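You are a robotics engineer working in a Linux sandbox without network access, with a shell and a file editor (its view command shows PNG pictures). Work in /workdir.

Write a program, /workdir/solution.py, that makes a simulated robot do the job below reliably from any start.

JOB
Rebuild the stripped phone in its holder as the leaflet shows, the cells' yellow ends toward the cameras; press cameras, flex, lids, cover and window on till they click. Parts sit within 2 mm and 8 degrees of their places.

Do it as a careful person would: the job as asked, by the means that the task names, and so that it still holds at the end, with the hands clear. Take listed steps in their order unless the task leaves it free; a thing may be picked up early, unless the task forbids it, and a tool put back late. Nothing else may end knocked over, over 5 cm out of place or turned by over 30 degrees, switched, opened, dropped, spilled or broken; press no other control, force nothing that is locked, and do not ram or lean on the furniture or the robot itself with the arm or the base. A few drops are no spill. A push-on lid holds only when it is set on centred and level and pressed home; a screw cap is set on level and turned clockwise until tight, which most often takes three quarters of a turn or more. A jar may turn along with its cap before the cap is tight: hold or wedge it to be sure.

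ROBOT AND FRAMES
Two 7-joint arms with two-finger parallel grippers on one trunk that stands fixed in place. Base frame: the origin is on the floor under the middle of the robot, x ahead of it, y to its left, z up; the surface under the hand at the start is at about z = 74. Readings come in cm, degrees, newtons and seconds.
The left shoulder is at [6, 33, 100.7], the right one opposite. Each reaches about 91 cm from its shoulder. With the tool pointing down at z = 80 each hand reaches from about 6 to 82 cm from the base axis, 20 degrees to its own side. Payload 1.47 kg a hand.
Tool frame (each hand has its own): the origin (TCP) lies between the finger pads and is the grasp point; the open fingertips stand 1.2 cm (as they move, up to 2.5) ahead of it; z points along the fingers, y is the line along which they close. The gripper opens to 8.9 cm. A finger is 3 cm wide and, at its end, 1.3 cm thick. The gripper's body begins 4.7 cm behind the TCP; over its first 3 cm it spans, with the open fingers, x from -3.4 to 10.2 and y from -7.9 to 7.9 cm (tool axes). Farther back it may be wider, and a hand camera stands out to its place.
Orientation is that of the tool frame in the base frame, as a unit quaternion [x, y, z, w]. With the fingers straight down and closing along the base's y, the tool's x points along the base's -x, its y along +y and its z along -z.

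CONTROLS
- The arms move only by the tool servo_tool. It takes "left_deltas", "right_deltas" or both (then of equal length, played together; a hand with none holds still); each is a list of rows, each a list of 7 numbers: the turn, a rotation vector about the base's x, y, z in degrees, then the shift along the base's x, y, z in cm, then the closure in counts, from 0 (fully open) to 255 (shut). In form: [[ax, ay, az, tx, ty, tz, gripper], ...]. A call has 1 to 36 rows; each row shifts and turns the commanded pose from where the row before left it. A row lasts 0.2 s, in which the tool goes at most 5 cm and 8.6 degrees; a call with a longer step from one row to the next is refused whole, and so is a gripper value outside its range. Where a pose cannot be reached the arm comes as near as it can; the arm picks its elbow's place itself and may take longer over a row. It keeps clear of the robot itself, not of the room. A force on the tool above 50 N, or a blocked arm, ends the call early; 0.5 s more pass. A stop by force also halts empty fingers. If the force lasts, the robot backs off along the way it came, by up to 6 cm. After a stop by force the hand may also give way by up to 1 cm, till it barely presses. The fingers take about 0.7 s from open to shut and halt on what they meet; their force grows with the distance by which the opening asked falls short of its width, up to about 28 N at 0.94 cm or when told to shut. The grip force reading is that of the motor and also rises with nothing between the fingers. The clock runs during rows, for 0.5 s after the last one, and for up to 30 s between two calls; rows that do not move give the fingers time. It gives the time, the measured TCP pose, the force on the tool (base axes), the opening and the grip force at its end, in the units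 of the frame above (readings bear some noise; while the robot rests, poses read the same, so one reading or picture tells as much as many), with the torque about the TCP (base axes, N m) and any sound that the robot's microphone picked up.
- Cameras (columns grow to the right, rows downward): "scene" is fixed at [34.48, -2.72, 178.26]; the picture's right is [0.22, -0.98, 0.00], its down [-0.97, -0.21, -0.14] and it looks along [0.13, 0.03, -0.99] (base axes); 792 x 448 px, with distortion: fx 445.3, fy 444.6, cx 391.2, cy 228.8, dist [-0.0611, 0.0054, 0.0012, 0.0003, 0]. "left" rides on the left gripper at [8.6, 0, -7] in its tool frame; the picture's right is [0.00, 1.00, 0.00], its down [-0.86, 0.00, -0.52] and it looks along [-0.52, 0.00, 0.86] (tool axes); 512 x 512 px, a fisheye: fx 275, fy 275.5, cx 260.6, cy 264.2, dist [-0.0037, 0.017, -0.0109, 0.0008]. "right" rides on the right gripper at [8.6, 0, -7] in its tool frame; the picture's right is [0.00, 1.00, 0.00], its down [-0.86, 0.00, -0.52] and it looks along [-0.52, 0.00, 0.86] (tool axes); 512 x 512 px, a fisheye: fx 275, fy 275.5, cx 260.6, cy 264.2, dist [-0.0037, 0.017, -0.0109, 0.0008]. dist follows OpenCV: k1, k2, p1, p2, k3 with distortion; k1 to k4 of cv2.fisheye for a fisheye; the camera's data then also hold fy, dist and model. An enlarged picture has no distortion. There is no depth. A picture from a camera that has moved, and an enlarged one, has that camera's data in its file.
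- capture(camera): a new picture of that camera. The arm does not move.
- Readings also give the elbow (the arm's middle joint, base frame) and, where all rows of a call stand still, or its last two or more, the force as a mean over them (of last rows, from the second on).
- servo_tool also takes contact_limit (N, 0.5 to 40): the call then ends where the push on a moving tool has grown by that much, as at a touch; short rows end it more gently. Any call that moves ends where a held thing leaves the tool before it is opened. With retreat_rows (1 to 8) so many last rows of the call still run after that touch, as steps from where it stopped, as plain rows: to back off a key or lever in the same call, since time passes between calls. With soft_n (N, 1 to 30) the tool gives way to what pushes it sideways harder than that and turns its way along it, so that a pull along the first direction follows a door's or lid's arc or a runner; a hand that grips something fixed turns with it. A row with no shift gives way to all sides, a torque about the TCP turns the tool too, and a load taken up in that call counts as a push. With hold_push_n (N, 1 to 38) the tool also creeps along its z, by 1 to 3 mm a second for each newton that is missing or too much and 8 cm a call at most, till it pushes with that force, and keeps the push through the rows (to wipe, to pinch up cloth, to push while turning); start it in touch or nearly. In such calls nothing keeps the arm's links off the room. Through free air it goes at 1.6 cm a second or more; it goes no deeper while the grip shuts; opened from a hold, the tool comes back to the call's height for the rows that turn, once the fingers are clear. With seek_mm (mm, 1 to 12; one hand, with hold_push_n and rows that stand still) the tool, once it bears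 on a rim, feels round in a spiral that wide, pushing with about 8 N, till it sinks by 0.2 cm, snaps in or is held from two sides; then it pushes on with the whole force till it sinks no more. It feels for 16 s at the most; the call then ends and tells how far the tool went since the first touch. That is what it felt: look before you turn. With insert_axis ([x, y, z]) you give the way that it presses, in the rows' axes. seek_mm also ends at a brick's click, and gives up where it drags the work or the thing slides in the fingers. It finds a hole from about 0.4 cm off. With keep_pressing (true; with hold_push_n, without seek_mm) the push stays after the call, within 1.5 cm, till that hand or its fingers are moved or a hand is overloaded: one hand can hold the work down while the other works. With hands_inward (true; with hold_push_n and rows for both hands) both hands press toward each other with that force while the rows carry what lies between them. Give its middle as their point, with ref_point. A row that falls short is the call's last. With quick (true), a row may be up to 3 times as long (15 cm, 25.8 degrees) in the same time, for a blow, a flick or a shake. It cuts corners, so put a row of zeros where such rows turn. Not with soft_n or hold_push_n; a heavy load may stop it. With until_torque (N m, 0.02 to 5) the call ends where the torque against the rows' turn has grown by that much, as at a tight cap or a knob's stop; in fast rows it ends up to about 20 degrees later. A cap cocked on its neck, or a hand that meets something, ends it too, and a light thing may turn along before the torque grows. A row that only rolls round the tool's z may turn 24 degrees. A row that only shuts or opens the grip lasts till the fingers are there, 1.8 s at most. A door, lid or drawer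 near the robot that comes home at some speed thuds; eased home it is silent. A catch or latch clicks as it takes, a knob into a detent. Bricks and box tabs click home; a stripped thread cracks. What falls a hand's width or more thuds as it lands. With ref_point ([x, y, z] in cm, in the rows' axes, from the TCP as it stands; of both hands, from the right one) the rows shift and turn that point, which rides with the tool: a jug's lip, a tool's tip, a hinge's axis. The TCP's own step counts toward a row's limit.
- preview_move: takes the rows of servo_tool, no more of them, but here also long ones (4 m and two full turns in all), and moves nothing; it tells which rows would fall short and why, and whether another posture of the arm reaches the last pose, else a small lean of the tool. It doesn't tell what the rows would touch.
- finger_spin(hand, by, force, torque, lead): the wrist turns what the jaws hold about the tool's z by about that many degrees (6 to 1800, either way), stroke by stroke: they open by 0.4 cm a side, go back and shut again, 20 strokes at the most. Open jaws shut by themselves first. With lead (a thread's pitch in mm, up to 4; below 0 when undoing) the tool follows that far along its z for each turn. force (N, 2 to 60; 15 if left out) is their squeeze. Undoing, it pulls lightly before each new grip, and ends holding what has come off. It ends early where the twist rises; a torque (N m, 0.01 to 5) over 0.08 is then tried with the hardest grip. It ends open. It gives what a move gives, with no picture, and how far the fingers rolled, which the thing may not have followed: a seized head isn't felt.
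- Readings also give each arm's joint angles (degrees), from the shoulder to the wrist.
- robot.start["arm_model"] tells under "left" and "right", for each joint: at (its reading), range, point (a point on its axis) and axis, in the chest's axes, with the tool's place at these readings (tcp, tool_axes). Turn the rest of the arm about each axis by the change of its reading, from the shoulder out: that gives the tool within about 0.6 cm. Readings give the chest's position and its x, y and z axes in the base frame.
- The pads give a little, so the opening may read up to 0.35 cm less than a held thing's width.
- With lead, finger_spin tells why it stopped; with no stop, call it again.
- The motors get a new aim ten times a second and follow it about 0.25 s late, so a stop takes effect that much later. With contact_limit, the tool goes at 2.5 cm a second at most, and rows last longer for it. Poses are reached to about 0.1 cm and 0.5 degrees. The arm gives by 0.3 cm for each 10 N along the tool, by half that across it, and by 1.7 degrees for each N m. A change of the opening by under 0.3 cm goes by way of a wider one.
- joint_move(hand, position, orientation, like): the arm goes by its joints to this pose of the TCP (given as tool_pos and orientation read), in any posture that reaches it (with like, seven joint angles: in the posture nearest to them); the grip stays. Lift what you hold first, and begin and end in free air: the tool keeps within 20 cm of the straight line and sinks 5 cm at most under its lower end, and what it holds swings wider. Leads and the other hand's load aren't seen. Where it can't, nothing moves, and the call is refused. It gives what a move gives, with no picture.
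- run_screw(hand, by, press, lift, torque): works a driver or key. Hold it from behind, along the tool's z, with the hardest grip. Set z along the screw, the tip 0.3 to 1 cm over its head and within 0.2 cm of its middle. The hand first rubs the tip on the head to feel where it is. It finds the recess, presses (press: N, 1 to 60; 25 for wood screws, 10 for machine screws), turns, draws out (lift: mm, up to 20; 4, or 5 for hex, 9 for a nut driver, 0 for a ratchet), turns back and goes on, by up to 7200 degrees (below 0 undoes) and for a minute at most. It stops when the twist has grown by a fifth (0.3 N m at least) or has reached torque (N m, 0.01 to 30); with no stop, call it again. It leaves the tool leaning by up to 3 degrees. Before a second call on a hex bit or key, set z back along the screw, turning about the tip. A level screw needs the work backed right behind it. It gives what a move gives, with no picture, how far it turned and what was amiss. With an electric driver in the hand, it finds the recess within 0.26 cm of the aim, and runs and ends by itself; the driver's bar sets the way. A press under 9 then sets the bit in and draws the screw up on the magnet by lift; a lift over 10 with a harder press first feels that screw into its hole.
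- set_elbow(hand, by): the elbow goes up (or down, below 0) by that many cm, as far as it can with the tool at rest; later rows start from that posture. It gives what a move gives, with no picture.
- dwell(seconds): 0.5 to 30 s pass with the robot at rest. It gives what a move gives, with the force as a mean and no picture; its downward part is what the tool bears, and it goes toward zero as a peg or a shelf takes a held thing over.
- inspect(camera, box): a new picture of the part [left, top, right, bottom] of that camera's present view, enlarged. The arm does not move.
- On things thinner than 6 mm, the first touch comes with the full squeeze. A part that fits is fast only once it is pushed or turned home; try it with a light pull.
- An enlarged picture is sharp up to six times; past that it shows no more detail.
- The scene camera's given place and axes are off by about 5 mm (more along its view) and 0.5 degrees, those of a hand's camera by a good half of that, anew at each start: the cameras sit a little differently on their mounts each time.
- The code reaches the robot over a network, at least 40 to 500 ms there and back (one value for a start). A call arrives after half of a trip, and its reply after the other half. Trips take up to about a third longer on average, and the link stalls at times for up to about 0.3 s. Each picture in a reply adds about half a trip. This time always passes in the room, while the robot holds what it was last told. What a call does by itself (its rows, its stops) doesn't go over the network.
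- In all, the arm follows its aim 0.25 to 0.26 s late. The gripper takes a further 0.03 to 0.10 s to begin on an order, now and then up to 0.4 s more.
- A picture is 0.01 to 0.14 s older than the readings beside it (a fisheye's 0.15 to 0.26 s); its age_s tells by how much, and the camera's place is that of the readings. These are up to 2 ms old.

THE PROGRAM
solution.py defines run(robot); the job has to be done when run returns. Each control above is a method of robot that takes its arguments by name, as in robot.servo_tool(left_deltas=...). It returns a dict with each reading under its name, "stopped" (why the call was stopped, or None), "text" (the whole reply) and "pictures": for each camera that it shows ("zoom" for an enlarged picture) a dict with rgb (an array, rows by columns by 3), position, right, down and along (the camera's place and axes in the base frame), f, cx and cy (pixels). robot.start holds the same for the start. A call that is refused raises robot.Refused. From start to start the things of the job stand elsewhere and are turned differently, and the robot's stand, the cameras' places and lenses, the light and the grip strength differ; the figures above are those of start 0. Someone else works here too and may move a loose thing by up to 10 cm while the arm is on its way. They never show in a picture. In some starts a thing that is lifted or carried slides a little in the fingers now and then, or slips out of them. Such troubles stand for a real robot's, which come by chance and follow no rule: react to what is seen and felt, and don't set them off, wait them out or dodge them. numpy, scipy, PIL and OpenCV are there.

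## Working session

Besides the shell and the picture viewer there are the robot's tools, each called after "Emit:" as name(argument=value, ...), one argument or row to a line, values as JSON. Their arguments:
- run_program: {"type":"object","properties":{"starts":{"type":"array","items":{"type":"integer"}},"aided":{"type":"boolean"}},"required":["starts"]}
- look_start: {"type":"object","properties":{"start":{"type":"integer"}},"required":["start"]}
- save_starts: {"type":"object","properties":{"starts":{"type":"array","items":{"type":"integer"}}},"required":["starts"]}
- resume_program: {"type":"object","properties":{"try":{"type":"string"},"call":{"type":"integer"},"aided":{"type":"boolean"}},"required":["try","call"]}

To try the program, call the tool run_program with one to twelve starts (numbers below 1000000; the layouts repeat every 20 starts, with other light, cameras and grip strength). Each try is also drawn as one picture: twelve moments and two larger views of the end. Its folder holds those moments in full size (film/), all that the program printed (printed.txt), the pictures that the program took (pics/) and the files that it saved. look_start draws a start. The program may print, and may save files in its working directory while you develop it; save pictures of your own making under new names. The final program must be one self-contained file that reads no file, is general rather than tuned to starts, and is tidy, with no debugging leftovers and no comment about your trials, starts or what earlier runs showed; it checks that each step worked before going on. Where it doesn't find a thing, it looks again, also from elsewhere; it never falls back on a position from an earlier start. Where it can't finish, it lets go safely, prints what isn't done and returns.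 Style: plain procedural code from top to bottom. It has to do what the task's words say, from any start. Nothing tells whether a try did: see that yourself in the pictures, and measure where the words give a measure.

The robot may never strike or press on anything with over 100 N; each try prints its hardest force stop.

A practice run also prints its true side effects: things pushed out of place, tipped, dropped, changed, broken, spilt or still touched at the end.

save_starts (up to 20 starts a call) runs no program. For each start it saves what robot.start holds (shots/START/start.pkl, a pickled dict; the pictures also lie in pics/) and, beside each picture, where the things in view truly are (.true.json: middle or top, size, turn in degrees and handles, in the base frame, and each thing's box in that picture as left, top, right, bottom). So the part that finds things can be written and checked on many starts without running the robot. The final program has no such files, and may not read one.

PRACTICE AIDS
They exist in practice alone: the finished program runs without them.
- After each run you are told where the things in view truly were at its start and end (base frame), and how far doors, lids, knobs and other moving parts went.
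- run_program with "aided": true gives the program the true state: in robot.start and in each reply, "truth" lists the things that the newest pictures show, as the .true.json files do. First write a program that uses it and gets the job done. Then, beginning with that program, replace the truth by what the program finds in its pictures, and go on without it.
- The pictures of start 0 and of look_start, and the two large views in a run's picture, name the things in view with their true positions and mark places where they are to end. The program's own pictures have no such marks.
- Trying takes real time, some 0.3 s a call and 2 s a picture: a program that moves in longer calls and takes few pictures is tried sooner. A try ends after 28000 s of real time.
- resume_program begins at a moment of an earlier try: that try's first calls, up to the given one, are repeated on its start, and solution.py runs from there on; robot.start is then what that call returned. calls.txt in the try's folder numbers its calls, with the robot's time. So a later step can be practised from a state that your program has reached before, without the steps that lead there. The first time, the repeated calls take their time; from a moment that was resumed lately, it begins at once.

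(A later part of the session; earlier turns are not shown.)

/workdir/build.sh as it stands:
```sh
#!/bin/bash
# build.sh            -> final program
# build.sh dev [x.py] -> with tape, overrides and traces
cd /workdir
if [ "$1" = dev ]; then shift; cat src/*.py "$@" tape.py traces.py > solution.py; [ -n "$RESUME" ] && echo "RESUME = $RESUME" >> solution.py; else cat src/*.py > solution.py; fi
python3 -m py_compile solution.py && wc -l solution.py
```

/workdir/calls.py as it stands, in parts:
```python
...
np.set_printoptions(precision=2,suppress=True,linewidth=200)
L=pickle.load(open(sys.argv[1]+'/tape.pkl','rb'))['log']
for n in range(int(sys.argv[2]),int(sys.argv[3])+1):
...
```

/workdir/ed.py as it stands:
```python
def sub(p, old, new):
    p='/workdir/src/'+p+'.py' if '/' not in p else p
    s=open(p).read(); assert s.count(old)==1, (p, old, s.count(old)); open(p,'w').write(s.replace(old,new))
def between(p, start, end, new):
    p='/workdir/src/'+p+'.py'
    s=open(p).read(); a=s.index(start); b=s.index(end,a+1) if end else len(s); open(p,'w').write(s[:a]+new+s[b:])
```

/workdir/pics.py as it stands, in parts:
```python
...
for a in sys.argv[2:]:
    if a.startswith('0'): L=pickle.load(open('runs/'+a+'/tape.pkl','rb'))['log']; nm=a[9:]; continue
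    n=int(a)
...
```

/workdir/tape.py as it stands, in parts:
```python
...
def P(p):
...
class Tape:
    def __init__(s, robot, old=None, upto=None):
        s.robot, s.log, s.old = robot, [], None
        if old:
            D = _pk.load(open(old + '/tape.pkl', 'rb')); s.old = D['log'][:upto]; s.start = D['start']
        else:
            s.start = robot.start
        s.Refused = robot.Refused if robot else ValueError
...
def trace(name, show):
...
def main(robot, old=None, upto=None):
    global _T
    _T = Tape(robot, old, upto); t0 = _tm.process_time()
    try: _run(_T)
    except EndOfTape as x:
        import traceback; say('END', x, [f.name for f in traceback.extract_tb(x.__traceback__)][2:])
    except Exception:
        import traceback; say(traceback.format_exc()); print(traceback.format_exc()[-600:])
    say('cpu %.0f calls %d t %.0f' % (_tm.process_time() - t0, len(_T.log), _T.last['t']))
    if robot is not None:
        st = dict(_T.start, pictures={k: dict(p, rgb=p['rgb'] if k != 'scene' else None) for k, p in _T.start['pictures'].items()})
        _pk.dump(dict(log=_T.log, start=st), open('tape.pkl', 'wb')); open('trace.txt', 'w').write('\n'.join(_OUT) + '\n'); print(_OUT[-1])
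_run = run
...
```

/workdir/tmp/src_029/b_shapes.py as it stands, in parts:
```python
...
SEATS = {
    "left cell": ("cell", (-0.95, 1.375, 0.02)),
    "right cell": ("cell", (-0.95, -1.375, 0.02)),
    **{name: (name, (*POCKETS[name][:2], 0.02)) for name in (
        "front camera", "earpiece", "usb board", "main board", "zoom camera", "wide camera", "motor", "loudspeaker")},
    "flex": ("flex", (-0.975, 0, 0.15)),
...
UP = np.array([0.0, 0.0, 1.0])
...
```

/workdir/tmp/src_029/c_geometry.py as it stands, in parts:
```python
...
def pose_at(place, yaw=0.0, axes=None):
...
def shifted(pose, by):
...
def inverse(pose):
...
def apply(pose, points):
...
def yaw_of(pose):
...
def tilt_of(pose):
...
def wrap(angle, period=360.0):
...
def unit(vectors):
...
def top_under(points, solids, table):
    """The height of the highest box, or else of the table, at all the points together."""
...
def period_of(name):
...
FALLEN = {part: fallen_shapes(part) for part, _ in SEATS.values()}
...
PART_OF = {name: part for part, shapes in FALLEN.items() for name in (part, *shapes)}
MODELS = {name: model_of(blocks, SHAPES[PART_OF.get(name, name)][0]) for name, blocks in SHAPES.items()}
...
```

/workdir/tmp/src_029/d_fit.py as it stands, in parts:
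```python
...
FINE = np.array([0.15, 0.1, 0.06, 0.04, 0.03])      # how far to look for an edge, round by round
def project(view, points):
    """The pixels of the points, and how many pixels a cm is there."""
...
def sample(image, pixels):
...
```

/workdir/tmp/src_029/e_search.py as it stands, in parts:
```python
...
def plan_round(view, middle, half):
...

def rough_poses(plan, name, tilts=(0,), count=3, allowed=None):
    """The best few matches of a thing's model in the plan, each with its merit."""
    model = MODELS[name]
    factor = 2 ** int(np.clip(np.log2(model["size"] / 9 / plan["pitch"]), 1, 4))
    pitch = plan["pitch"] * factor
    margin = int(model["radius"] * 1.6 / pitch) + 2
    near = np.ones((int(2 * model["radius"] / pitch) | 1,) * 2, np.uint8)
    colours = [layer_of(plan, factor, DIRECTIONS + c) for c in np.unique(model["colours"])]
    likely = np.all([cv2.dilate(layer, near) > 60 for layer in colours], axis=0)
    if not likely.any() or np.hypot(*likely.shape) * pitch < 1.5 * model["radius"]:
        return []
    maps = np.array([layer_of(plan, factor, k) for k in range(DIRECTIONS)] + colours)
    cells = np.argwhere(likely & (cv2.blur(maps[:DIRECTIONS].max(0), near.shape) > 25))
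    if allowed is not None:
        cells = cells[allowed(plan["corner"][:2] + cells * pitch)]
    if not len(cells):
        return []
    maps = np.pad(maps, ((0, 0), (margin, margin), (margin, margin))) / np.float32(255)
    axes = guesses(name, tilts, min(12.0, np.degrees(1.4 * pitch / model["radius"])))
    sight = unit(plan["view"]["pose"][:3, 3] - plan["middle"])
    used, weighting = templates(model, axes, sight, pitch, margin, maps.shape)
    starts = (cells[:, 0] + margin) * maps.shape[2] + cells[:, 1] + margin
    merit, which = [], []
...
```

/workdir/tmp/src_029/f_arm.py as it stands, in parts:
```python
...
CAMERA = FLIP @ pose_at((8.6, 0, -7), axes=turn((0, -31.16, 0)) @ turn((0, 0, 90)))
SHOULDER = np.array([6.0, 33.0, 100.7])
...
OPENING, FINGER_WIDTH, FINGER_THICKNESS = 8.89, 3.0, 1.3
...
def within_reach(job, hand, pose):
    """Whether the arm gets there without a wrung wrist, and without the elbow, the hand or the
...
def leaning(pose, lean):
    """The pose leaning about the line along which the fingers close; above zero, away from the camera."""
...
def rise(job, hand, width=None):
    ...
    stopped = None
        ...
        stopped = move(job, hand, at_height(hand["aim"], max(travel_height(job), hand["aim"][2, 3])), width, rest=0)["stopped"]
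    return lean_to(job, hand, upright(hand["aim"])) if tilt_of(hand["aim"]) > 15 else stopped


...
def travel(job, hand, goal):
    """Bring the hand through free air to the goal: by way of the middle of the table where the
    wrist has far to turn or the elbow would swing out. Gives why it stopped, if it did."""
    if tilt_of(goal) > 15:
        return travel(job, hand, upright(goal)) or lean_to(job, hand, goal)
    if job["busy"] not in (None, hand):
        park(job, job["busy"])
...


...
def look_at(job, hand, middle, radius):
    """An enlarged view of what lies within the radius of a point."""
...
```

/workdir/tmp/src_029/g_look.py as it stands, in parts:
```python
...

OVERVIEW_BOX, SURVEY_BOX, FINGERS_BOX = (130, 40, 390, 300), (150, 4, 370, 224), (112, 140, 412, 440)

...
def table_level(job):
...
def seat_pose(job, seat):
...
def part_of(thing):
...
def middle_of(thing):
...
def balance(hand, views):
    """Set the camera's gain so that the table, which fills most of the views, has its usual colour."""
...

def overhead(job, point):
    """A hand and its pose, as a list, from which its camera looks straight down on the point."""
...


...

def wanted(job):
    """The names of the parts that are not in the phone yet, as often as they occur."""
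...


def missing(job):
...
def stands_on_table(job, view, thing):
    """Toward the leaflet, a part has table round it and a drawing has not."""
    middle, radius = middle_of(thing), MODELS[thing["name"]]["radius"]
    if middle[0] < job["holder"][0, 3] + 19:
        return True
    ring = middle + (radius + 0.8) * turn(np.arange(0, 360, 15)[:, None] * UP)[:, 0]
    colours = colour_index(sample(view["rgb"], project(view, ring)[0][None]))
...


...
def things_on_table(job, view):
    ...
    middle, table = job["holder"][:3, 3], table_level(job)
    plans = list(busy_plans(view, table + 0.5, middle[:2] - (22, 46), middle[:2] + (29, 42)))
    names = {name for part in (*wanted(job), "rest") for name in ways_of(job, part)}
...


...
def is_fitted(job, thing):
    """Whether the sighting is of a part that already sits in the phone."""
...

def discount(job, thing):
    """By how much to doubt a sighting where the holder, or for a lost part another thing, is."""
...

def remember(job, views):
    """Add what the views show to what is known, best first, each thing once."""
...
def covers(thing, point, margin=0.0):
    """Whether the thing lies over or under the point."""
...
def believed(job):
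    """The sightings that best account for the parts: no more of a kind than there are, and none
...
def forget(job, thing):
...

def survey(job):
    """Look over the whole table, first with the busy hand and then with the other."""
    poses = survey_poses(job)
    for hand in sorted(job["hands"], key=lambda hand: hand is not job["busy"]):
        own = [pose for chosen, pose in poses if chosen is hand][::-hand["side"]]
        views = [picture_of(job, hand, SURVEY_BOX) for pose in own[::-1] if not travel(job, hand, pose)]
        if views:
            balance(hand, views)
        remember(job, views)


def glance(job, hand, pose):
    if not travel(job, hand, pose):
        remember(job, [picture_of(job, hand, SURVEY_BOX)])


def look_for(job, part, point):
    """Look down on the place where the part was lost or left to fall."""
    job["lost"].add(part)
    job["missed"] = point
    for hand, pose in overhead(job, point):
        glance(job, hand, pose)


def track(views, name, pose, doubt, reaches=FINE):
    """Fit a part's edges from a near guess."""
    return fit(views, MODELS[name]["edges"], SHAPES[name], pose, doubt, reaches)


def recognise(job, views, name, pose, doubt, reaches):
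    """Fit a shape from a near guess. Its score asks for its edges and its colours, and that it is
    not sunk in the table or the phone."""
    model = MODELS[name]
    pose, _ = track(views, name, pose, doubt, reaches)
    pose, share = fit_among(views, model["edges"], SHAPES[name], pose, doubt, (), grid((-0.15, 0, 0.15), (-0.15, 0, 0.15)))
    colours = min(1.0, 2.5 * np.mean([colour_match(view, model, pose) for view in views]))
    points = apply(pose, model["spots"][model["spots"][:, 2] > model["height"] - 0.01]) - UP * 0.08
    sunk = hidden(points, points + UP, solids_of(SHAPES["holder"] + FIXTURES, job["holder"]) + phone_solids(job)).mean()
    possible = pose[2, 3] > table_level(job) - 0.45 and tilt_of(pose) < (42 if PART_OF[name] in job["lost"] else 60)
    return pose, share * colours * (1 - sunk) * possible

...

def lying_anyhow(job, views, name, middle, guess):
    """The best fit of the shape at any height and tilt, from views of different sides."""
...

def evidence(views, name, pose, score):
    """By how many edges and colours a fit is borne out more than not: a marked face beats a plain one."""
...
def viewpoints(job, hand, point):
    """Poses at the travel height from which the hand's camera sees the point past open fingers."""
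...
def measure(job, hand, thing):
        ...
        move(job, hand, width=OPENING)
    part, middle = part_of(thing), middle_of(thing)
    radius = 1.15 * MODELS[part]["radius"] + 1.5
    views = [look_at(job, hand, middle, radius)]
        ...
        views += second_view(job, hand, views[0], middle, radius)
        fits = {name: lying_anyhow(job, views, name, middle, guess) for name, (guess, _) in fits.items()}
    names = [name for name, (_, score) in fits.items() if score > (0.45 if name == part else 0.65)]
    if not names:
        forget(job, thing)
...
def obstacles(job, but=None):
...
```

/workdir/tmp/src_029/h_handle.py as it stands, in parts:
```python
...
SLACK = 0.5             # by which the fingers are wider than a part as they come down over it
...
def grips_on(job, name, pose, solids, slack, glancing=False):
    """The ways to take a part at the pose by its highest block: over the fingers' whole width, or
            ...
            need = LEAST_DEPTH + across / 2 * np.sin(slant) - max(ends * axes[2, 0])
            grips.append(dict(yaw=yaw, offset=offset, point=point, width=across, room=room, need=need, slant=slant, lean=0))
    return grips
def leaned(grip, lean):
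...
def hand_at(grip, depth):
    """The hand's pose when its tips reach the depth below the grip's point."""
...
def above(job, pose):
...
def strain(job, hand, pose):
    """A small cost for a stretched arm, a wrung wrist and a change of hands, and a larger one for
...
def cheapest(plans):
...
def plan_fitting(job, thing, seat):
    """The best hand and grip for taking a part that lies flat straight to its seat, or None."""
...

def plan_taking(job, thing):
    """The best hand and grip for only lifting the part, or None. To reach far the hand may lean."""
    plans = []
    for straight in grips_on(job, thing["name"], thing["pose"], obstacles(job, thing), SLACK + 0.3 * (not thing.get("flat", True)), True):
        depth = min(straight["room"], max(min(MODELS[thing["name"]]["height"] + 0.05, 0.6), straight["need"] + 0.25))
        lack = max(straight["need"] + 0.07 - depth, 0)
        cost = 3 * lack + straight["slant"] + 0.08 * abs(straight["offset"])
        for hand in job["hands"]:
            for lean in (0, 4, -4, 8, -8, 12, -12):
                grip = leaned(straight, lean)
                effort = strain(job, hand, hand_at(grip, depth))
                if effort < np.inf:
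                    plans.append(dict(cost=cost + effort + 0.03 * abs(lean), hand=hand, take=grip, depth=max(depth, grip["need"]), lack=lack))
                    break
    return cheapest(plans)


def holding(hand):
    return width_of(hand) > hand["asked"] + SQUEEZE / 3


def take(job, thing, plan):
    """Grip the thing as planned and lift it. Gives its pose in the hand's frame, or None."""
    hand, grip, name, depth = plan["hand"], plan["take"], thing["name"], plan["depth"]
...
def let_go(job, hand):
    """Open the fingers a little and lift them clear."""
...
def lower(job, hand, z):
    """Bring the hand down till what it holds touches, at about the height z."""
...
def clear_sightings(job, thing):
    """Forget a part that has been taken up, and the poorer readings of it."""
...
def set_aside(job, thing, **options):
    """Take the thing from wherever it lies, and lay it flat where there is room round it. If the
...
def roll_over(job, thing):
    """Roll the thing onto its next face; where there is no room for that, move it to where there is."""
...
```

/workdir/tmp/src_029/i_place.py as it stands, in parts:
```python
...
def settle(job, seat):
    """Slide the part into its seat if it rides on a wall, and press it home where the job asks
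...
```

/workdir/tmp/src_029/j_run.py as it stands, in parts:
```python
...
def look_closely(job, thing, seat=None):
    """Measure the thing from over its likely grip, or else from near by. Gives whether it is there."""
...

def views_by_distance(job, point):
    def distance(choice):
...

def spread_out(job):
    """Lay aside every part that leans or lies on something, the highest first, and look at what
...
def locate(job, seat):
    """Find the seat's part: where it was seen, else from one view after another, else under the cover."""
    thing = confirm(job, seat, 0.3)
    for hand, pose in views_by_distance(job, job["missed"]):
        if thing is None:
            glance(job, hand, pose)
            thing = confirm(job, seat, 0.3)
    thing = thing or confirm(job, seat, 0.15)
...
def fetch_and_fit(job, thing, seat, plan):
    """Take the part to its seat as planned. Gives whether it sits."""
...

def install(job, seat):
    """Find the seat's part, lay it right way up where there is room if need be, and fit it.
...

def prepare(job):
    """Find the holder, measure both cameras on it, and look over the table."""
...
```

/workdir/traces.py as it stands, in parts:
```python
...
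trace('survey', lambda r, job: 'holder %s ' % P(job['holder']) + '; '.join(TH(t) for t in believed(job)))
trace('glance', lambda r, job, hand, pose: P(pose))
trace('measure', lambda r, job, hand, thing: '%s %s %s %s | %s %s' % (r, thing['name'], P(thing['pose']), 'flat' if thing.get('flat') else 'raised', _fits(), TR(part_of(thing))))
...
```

```bash
cd /workdir && cat > tmp/e1.py <<'EOF'
from ed import sub, between

# --- views from overhead, also of far places
between('g_look', 'def overhead(job, point):', 'def wanted(job):', '''def overhead(job, point, hands):
    """One of the hands, its pose and the point on the table, as a list, for a view down on that
    point: from straight above, or else from as far out as the leaflet and the arm allow."""
    middle, point = job["holder"][:3, 3], np.r_[point[:2], table_level(job)]
    for back in (0, 6, 12, 18):
        eye = np.array([point[0] - back, point[1], middle[2] + 17.4])
        poses = [pose_at(eye, yaw) @ pose_at((8.6, 0, 0)) for yaw in ((90, 270) if back else (0, 90, 180, 270))]
        poses.sort(key=lambda pose: np.linalg.norm(pose[:2, 3] - middle[:2] + (3, 0)))
        choices = [(hand, pose, point) for hand in hands for pose in poses if within_reach(job, hand, pose)]
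        if choices and eye[0] < middle[0] + 19:
            return choices[:1]
    return []


def nearer_first(job, point):
    return sorted(job["hands"], key=lambda hand: -hand["side"] * point[1])


def grid_views(job, xs=(16, 2, -12)):
    """A hand, its pose and a point for each view of a grid that covers the table round the holder."""
    places = [(x, y, 0) for row, y in enumerate((-34, -18, -2, 14, 28)) for x in xs[::1 - 2 * (row % 2)]]
    return [choice for point in job["holder"][:3, 3] + places for choice in overhead(job, point, nearer_first(job, point))]


''')
sub('g_look', 'OVERVIEW_BOX, SURVEY_BOX, FINGERS_BOX = (130, 40, 390, 300), (150, 4, 370, 224), (112, 140, 412, 440)',
 'OVERVIEW_BOX, FINGERS_BOX = (130, 40, 390, 300), (112, 140, 412, 440)\nSURVEY_RADIUS = 11.5')
between('g_look', 'def survey(job):', 'def track(views', '''def survey(job):
    """Look over the whole table, first with the busy hand and then with the other."""
    for hand in sorted(job["hands"], key=lambda hand: hand is not job["busy"]):
        own = [(pose, point) for chosen, pose, point in grid_views(job) if chosen is hand][::hand["side"]]
        views = [look_at(job, hand, point, SURVEY_RADIUS) for pose, point in own if not travel(job, hand, pose)]
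        if views:
            balance(hand, views)
        remember(job, views)


def glance(job, hand, pose, point):
    if not travel(job, hand, pose):
        remember(job, [look_at(job, hand, point, SURVEY_RADIUS)])


def look_for(job, part, point):
    """Look down on the place where the part was lost or left to fall."""
    job["lost"].add(part)
    job["missed"] = point
    for choice in overhead(job, point, nearer_first(job, point)):
        glance(job, *choice)


def holder_picture(job, hand, pose):
    """The colours at the points of the holder's raster, as the hand sees them from the pose."""
    travel(job, hand, pose)
    view = look_at(job, hand, job["holder"][:3, 3], 10.0)
    return cv2.GaussianBlur(sample(view["rgb"], project(view, apply(job["holder"], RASTER))[0]), (0, 0), 1.2)


def note_holder(job):
    """Keep a picture of the holder as it is now, to tell later what has fallen on it."""
    hands = sorted(job["hands"], key=lambda hand: hand is not job["busy"])
    hand, pose, _ = overhead(job, job["holder"][:3, 3], hands)[0]
    job["noted"] = hand, pose, holder_picture(job, hand, pose)


def changed_patches(job):
    """The patches of the holder that look different than when it was noted, each as its points,
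    the largest first."""
    hand, pose, before = job["noted"]
    now, points = holder_picture(job, hand, pose)[8:-8, 8:-8], apply(job["holder"], RASTER[8:-8, 8:-8])
    column, row = cv2.minMaxLoc(cv2.matchTemplate(before, now, cv2.TM_SQDIFF))[2]
    before, near = before[row:row + now.shape[0], column:column + now.shape[1]], np.ones((3, 3), np.uint8)
    change = np.maximum(now - cv2.dilate(before, near), cv2.erode(before, near) - now).max(2)
    changed = ndimage.binary_opening(change > 22, near)
    labels, count = ndimage.label(ndimage.binary_dilation(changed, iterations=12))
    patches = [points[changed & (labels == index + 1)] for index in range(count)]
    return sorted((patch for patch in patches if len(patch) > 60), key=len, reverse=True)


''')
sub('g_look', 'SURVEY_RADIUS = 11.5', 'SURVEY_RADIUS = 11.5\nRASTER = np.moveaxis(np.mgrid[-8.2:8.2:0.05, -5.3:5.3:0.05, 0.4:0.5][..., 0], 0, -1)')
sub('g_look', '''    """Toward the leaflet, a part has table round it and a drawing has not."""
    middle, radius = middle_of(thing), MODELS[thing["name"]]["radius"]
    if middle[0] < job["holder"][0, 3] + 19:
        return True
''', '''    """A part lies within the table's front edge. Toward the leaflet it has table round it, and a
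    drawing has not."""
    middle, radius = middle_of(thing), MODELS[thing["name"]]["radius"]
    if middle[0] < job["holder"][0, 3] + 19:
        return middle[0] > job["holder"][0, 3] - 18.7
''')
sub('g_look', 'middle[:2] + (29, 42)', 'middle[:2] + (38, 42)')
between('g_look', 'def discount(job, thing):', 'def remember(', '''def on_holder(job, thing):
    x, y, _ = np.abs(apply(inverse(job["holder"]), middle_of(thing)))
    return (x < 8.2 and y < 3.8) or (x < 0.8 and y < 7.2) or thing["pose"][2, 3] > table_level(job) + 1.5


def discount(job, thing):
    """By how much to doubt a sighting where the holder, or for a lost part another thing, is."""
    if part_of(thing) not in job["lost"]:
        return 0.5 if on_holder(job, thing) else 1.0
    known = [other for other in believed(job) if other["score"] > 0.45 and part_of(other) not in missing(job)]
    return 0.35 if on_holder(job, thing) or any(covers(other, middle_of(thing), 0.3) for other in known) else 1.0


''')
between('g_look', 'def lying_anyhow(', 'def evidence(', '''def explained(patch, name, pose):
    """The share of a changed patch that the shape covers at the pose; all of it if there is none."""
    return 1.0 if patch is None else covers(dict(name=name, pose=pose), patch, 0.6).mean()


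def lying_anyhow(job, views, name, middle, guess, patch):
    """The best fit of the shape at any height and tilt, from views of different sides."""
    model = MODELS[name]
    reaches, doubt = FINE[:3] * max(1, model["size"] / 2.5), (1, 1, 1, 15, 15, 20)
    tilts = (0, 18, 35, 50) if model["radius"] < 2.5 else (0, 12, 24, 36) if PART_OF[name] in job["lost"] else (0, 12)
    fits = [recognise(job, views, name, guess, doubt, (0.3, *reaches))]
    for view in views:
        rough = rough_poses(plan_round(view, middle + UP * 0.4, model["radius"] + 1.5), name, tilts, count=6)
        for _, pose in sorted(rough, key=lambda match: -match[0] * explained(patch, name, match[1]))[:2]:
            pose, _ = track([view], name, pose, doubt, reaches)
            sight = unit(view["pose"][:3, 3] - pose[:3, 3])
            starts = [shifted(pose, sight * along) for along in np.arange(-2.1, 2.2, 0.3)]
            pose = max(starts, key=lambda start: track(views, name, start, np.full(6, 0.01), (0.15,))[1])
            fits.append(recognise(job, views, name, pose, doubt, (0.25, *reaches)))
    fits = [(pose, score * min(1.0, 1.4 * explained(patch, name, pose))) for pose, score in fits]
    return max(fits, key=lambda found: found[1])


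''')
sub('g_look', '''    part, middle = part_of(thing), middle_of(thing)
    radius = 1.15''', '''    part, middle, patch = part_of(thing), middle_of(thing), thing.pop("patch", None)
    radius = 1.15''')
sub('g_look', 'lying_anyhow(job, views, name, middle, guess) for', 'lying_anyhow(job, views, name, middle, guess, patch) for')
sub('g_look', '''    names = [name for name, (_, score) in fits.items() if score > (0.45 if name == part else 0.65)]
''', '''    names = [name for name, (pose, score) in fits.items() if score > (0.45 if name == part else 0.65)
             and not is_fitted(job, dict(name=name, pose=pose))]
''')
sub('e_search', 'count=3, allowed=None', 'count=3')
sub('e_search', '''    if allowed is not None:
        cells = cells[allowed(plan["corner"][:2] + cells * pitch)]
''', '')

# --- the job
between('j_run', 'def views_by_distance(', 'def spread_out(', '''def stray(job, part):
    """The lost part, measured, if it lies where the holder has changed; else None."""
    job["loose"] = [thing for thing in job["loose"] if part_of(thing) != part or not thing.get("stray")]
    for patch in changed_patches(job)[:2]:
        middle, (length, width), yaw = cv2.minAreaRect(patch[:, :2].astype(np.float32))
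        level = top_under(np.array([(*middle, 0)]), obstacles(job), table_level(job))
        pose = pose_at((*middle, level), yaw + 90 * (width > length))
        thing = dict(name=part, pose=pose, score=1.0, patch=patch, stray=True)
        job["loose"].insert(0, thing)
        if look_closely(job, thing):
            return thing
    return None


def views_by_distance(job, point):
    """The views that cover all the table within reach, the nearest to the point first."""
    def distance(choice):
        return np.linalg.norm((choice[2] - point)[:2]) + 6 * (choice[0] is not job["busy"])

    return sorted(grid_views(job, (28, 16, 2, -12)), key=distance)


''')
sub('j_run', '''    for hand, pose in views_by_distance(job, job["missed"]):
        if thing is None:
            glance(job, hand, pose)
''', '''    for choice in views_by_distance(job, job["missed"]):
        if thing is None:
            glance(job, *choice)
''')
between('j_run', 'def install(job, seat):', 'def prepare(', '''def at_seat(job, thing, seat):
    """Whether the thing has fallen nearly into its seat."""
    off = inverse(seat_pose(job, seat)) @ thing["pose"]
    return np.hypot(*off[:2, 3]) < 0.6 and abs(wrap(yaw_of(off), period_of(thing["name"]))) < 12 and tilt_of(off) < 15


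def install(job, seat):
    """Find the seat's part, lay it right way up where there is room if need be, and fit it. What
    has fallen on the holder comes first. Gives whether the part sits."""
    part, job["clicks"] = SEATS[seat][0], 0
    note_holder(job)
    for _ in range(16):
        thing = (part in job["lost"] and stray(job, part)) or locate(job, seat)
        if thing is None and part in job["lost"]:
            break
        if thing is None:
            look_for(job, part, job["holder"][:3, 3])
        elif thing["name"] != part:
            roll_over(job, thing)
        elif at_seat(job, thing, seat) and settle(job, seat):
            forget(job, thing)
            return True
        elif not thing["flat"] or (plan := plan_fitting(job, thing, seat)) is None:
            set_aside(job, thing)
        elif fetch_and_fit(job, thing, seat, plan):
            return True
    return False


''')

# --- leaning farther to reach
sub('f_arm', 'if tilt_of(hand["aim"]) > 15 else stopped', 'if tilt_of(hand["aim"]) > 30 else stopped')
sub('f_arm', '''    if tilt_of(goal) > 15:
        return travel''', '''    if tilt_of(goal) > 30:
        return travel''')
sub('h_handle', 'width=across, room=room, need=need, slant=slant, lean=0))', 'width=across, half=half, room=room, need=need, slant=slant, lean=0))')
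between('h_handle', 'def plan_taking(', 'def holding(', '''def plan_taking(job, thing):
    """The best hand and grip for only lifting the part, or None. To reach far the hand may lean;
    it then needs more depth where its low corner is beyond the part."""
    name, slack = thing["name"], SLACK + 0.3 * (not thing.get("flat", True))
    far = np.linalg.norm(np.abs(middle_of(thing)[:2]) - SHOULDER[:2]) > 70
    leans = [0, *(way * lean for lean in (4, 8, 12, 17, 22, 28)[:6 if far else 3] for way in (1, -1))]
    plans = []
    for straight in grips_on(job, name, thing["pose"], obstacles(job, thing), slack, glancing=True):
        for hand in job["hands"]:
            for lean in leans:
                grip, angle = leaned(straight, lean), np.radians(abs(lean))
                beyond = np.sign(lean) * grip["offset"] + FINGER_WIDTH / 2 * np.cos(angle) - grip["half"] + 0.4
                need = grip["need"] + max(beyond, 0) * np.tan(angle)
                depth = min(grip["room"], max(min(MODELS[name]["height"] + 0.05, 0.6), need + 0.25))
                lack, effort = max(need + 0.07 - depth, 0), strain(job, hand, hand_at(grip, depth))
                if effort < np.inf:
                    cost = 3 * lack + grip["slant"] + 0.08 * abs(grip["offset"]) + 0.03 * abs(lean) + effort
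                    plans.append(dict(cost=cost, hand=hand, take=grip, depth=max(depth, need), lack=lack))
                    break
    return cheapest(plans)


''')
sub('/workdir/traces.py', "trace('glance', lambda r, job, hand, pose: P(pose))", "trace('glance', lambda r, job, hand, pose, point: P(pose))\ntrace('changed_patches', lambda r, job: [(len(p), (p.mean(0) - job['holder'][:3, 3])[:2].round(1).tolist(), np.ptp(p, axis=0)[:2].round(1).tolist()) for p in r])")
sub('/workdir/tape.py', """_pk.dump(dict(log=_T.log, start=st), open('tape.pkl', 'wb'));""", """blob = _pk.dumps(dict(log=_T.log, start=st)); [open('tape%02d.bin' % (i // 30000000), 'wb').write(blob[i:i + 30000000]) for i in range(0, len(blob), 30000000)];""")
sub('/workdir/tape.py', """D = _pk.load(open(old + '/tape.pkl', 'rb'));""", """D = _pk.loads(b''.join(open(f, 'rb').read() for f in sorted(_gl.glob(old + '/tape*.*'))));""")
EOF
python3 tmp/e1.py 2>&1 || (cd /workdir && PYTHONPATH=/workdir python3 tmp/e1.py)
cat > loadtape.py <<'EOF'
import pickle,glob
def load(d): return pickle.loads(b''.join(open(f,'rb').read() for f in sorted(glob.glob(d+'/tape*.*'))))
EOF
sed -i "s#pickle.load(open(sys.argv\[1\]+'/tape.pkl','rb'))#__import__('loadtape').load(sys.argv[1])#" calls.py
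sed -i "s#pickle.load(open('runs/'+a+'/tape.pkl','rb'))#__import__('loadtape').load('runs/'+a)#" pics.py pics2.py
grep -n loadtape calls.py pics.py pics2.py | cut -c1-120; grep -n "SURVEY_BOX\|survey_poses" src/*.py; ./build.sh dev exp8.py
```

```text
calls.py:3:L=__import__('loadtape').load(sys.argv[1])['log']
pics.py:5:    if a.startswith('0'): L=__import__('loadtape').load('runs/'+a)['log']; nm=a[9:]; continue
2094 solution.py
```

```bash
cd /workdir && cat > exp10.py <<'EOF'

# move chosen parts far out beside the leaflet, as someone else might, and leave a stale sighting
_install = install
def install(job, seat):
    k = list(SEATS).index(seat)
    if k > 4:
        raise RuntimeError('end of experiment')
    rng = np.random.default_rng(int(job['holder'][0, 3] * 1000) + k)
    thing = locate(job, seat)
    side = rng.choice((-1, 1))
    hand = job['hands'][int(side > 0)]
    hands, job['hands'] = job['hands'], [hand]
    plan = thing and plan_taking(job, thing)
    job['hands'] = hands
    if plan and plan['cost'] < 0.4:
        held = take(job, thing, plan)
        if held is not None:
            clear_sightings(job, thing)
            y = job['holder'][1, 3] + side * rng.uniform(26, 29)
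            x = min(job['holder'][0, 3] + rng.uniform(30, 34), 6 + np.sqrt(rng.uniform(74, 78) ** 2 - (abs(y) - 33) ** 2))
            goal = leaning(pose_at((x, y, table_level(job) + 2.9), 0), -26)
            say('PUT', seat, x, y, within_reach(job, hand, goal), within_reach(job, hand, above(job, goal)))
            travel(job, hand, above(job, goal)); lower(job, hand, goal[2, 3]); let_go(job, hand)
            job['loose'].insert(0, dict(name=thing['name'], pose=pose_at((x - 9, y, table_level(job))), score=0.8))
        else:
            let_go(job, hand)
    return _install(job, seat)
EOF
cat >> tmp/chk.py <<'EOF'
EOF
python3 - <<'EOF'
import numpy as np
exec(''.join(open(f).read() for f in sorted(__import__('glob').glob('/workdir/src/*.py'))))
hands=[dict(name=n,side=s) for n,s in (('right',-1),('left',1))]
for hx,hy in ((38.5,-5),(53.5,-15),(53.5,0),(48.5,-5)):
    job=dict(holder=pose_at((hx,hy,76.6)),hands=hands)
    V=grid_views(job,(28,16,2,-12))
    print(hx,hy,len(V),[(h['name'][0],int(p[0]-hx),int(p[1]-hy),round(apply(q,CAMERA[:3,3])[0]-hx)) for h,q,p in V if p[0]-hx>10])
    print([overhead(job,job['holder'][:3,3],[h])[0][1][:2,3].round(0).tolist() for h in hands if overhead(job,job['holder'][:3,3],[h])])
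    for lean in (26,-26): print(lean,[within_reach(job,hands[1],leaning(pose_at((x,25,77),0),lean)) for x in (74,78,82,86)])
EOF
```

```text
38.5 -5 20 [('r', 28, -34, 16), ('r', 16, -34, 16), ('r', 16, -18, 16), ('r', 28, -18, 16), ('r', 28, -2, 16), ('r', 16, -2, 16), ('l', 16, 14, 16), ('l', 28, 14, 16), ('l', 28, 28, 16), ('l', 16, 28, 16)]
[[30.0, -5.0], [30.0, -5.0]]
26 [False, False, False, False]
-26 [np.True_, False, False, False]
53.5 -15 20 [('r', 28, -34, 16), ('r', 16, -34, 16), ('r', 16, -18, 16), ('r', 28, -18, 16), ('r', 28, -2, 16), ('r', 16, -2, 16), ('r', 16, 14, 16), ('r', 28, 14, 16), ('l', 28, 28, 16), ('l', 16, 28, 16)]
[[45.0, -15.0], [45.0, -15.0]]
26 [False, False, False, False]
-26 [np.True_, False, False, False]
53.5 0 20 [('r', 28, -34, 16), ('r', 16, -34, 16), ('r', 16, -18, 16), ('r', 28, -18, 16), ('r', 28, -2, 16), ('r', 16, -2, 16), ('l', 16, 14, 16), ('l', 28, 14, 16), ('l', 28, 28, 16), ('l', 16, 28, 16)]
[[45.0, 0.0], [45.0, 0.0]]
26 [False, False, False, False]
-26 [np.True_, False, False, False]
48.5 -5 20 [('r', 28, -34, 16), ('r', 16, -34, 16), ('r', 16, -18, 16), ('r', 28, -18, 16), ('r', 28, -2, 16), ('r', 16, -2, 16), ('l', 16, 14, 16), ('l', 28, 14, 16), ('l', 28, 28, 16), ('l', 16, 28, 16)]
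[[40.0, -5.0], [40.0, -5.0]]
26 [False, False, False, False]
-26 [np.True_, False, False, False]
```

```bash
cd /workdir && export OMP_NUM_THREADS=1 && python3 - <<'EOF'
from ed import sub
sub('f_arm','camera[0] < max(21, place[0] + 3) and','camera[0] < max(21, place[0] + 3 + tilt_of(pose) / 15) and')
EOF
cat > t48.py <<'EOF'
import numpy as np,time
exec(''.join(open(f).read() for f in sorted(__import__('glob').glob('/workdir/src/*.py'))))
hands=[dict(name=n,side=s) for n,s in (('right',-1),('left',1))]
rng=np.random.default_rng(0)
for i in range(30):
    hx,hy=rng.choice((43.5,48.5,53.5)),rng.choice((0,-5,-10,-15))
    job=dict(holder=pose_at((hx,hy,76.6)),hands=hands,filled=[],loose=[],failed=[],busy=hands[0])
    y=hy+rng.choice((-1,1))*rng.uniform(24,33); rho=rng.uniform(71,80)
    x=6+np.sqrt(rho**2-(abs(y)-33)**2)
    name=rng.choice(list(FALLEN)); yaw=rng.uniform(0,360)
    t=time.process_time()
    thing=dict(name=name,pose=pose_at((x,y,74),yaw),flat=True)
    p=plan_taking(job,thing)
    print('%-12s +%.0f y%.0f rho %.1f yaw %.0f'%(name,x-hx,y,rho,yaw%90),p and '%s lean %d off %.2f depth %.2f lack %.2f yaw %.0f'%(p['hand']['name'],p['take']['lean'],p['take']['offset'],p['depth'],p['lack'],yaw_of(p['take']['point'])),'%.1fs'%(time.process_time()-t), len([1 for h in hands for q in viewpoints(job,h,middle_of(thing))]))
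EOF
python3 t48.py
```

```text
Traceback (most recent call last):
  File "/workdir/t48.py", line 14, in <module>
    print('%-12s +%.0f y%.0f rho %.1f yaw %.0f'%(name,x-hx,y,rho,yaw%90),p and '%s lean %d off %.2f depth %.2f lack %.2f yaw %.0f'%(p['hand']['name'],p['take']['lean'],p['take']['offset'],p['depth'],p['lack'],yaw_of(p['take']['point'])),'%.1fs'%(time.process_time()-t), len([1 for h in hands for q in viewpoints(job,h,middle_of(thing))]))
                                                                                                                                                                                                                                                                                                             ~~~~~~~~~~^^^^^^^^^^^^^^^^^^^^^^^^
  File "<string>", line 1275, in viewpoints
KeyError: 'aim'
```

```bash
cd /workdir && export OMP_NUM_THREADS=1 && sed -i 's/dict(name=n,side=s)/dict(name=n,side=s,aim=np.eye(4))/' t48.py && python3 t48.py
```

```text
usb board    +21 y14 rho 71.1 yaw 23 left lean 0 off 0.00 depth 0.35 lack 0.05 yaw -67 0.4s 8
loudspeaker  +31 y16 rho 75.9 yaw 67 left lean 28 off -0.69 depth 0.50 lack 0.00 yaw 157 0.4s 0
cell         +32 y17 rho 71.3 yaw 83 left lean 0 off 0.00 depth 0.55 lack 0.00 yaw 83 0.5s 8
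cover        +26 y-29 rho 73.7 yaw 62 right lean -4 off -0.91 depth 0.60 lack 0.00 yaw -28 0.2s 2
front camera +34 y-30 rho 76.8 yaw 42 right lean 22 off -1.18 depth 0.50 lack 0.00 yaw -138 0.4s 0
window       +30 y-38 rho 77.2 yaw 54 right lean -17 off 0.97 depth 0.40 lack 0.00 yaw -36 0.4s 0
zoom camera  +28 y15 rho 77.5 yaw 9 left lean -17 off 0.37 depth 0.70 lack 0.00 yaw 9 0.4s 0
wide camera  +37 y-37 rho 79.4 yaw 39 right lean 28 off -0.41 depth 0.70 lack 0.00 yaw -141 0.4s 0
main board   +26 y-39 rho 74.0 yaw 51 right lean -12 off 0.92 depth 0.40 lack 0.01 yaw 51 0.5s 2
usb board    +33 y-45 rho 71.8 yaw 30 right lean 0 off 0.00 depth 0.35 lack 0.05 yaw -60 0.5s 4
usb board    +28 y-47 rho 71.5 yaw 31 right lean 0 off -0.67 depth 0.35 lack 0.05 yaw -59 0.5s 3
wide camera  +31 y31 rho 73.1 yaw 19 left lean -4 off 0.00 depth 0.66 lack 0.00 yaw 19 0.5s 2
earpiece     +33 y20 rho 76.2 yaw 18 left lean -17 off 0.85 depth 0.50 lack 0.00 yaw 18 0.4s 0
earpiece     +26 y22 rho 74.3 yaw 38 left lean -12 off 0.64 depth 0.50 lack 0.00 yaw -52 0.4s 2
cover        +36 y18 rho 79.6 yaw 90 left lean -22 off -0.91 depth 0.60 lack 0.00 yaw -0 0.2s 0
loudspeaker  +42 y28 rho 79.5 yaw 76 left lean 28 off -0.69 depth 0.50 lack 0.00 yaw 166 0.3s 0
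wide camera  +30 y-44 rho 78.1 yaw 59 right lean -17 off 0.21 depth 0.70 lack 0.00 yaw -31 0.2s 0
flex         +34 y22 rho 72.0 yaw 82 None 0.1s 3
window       +28 y9 rho 78.8 yaw 83 left lean 28 off 0.00 depth 0.40 lack 0.00 yaw 173 0.2s 0
earpiece     +30 y-48 rho 79.0 yaw 26 right lean 28 off -0.85 depth 0.50 lack 0.00 yaw -154 0.2s 0
usb board    +42 y-36 rho 79.3 yaw 6 right lean 28 off -1.39 depth 0.35 lack 0.05 yaw -174 0.2s 0
wide camera  +28 y22 rho 71.4 yaw 84 left lean 0 off 0.00 depth 0.60 lack 0.00 yaw 84 0.2s 8
cell         +33 y20 rho 71.1 yaw 3 left lean 0 off 0.00 depth 0.55 lack 0.00 yaw 93 0.2s 8
window       +39 y15 rho 78.6 yaw 24 left lean -22 off 0.00 depth 0.40 lack 0.00 yaw 24 0.2s 0
wide camera  +33 y-38 rho 76.1 yaw 3 right lean 28 off -0.41 depth 0.70 lack 0.00 yaw -177 0.2s 0
cover        +34 y-26 rho 72.1 yaw 14 right lean -12 off -1.82 depth 0.60 lack 0.00 yaw -76 0.1s 2
motor        +28 y21 rho 76.0 yaw 14 left lean -12 off 0.62 depth 0.50 lack 0.05 yaw 14 1.4s 0
copper lid   +37 y-35 rho 79.6 yaw 43 right lean 28 off 0.00 depth 0.66 lack 0.28 yaw -137 0.2s 0
loudspeaker  +34 y-42 rho 72.3 yaw 56 right lean 0 off -1.16 depth 0.50 lack 0.00 yaw -34 0.2s 1
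cell         +35 y16 rho 74.7 yaw 29 left lean 12 off 0.00 depth 0.55 lack 0.00 yaw 119 0.2s 1
```

```bash
cd /workdir && sed -i 's/table_level(job) + 2.9), 0), -26)/table_level(job) + 2.9), 180), 28)/' exp10.py && ./build.sh dev exp8.py
```

```text
2094 solution.py
```

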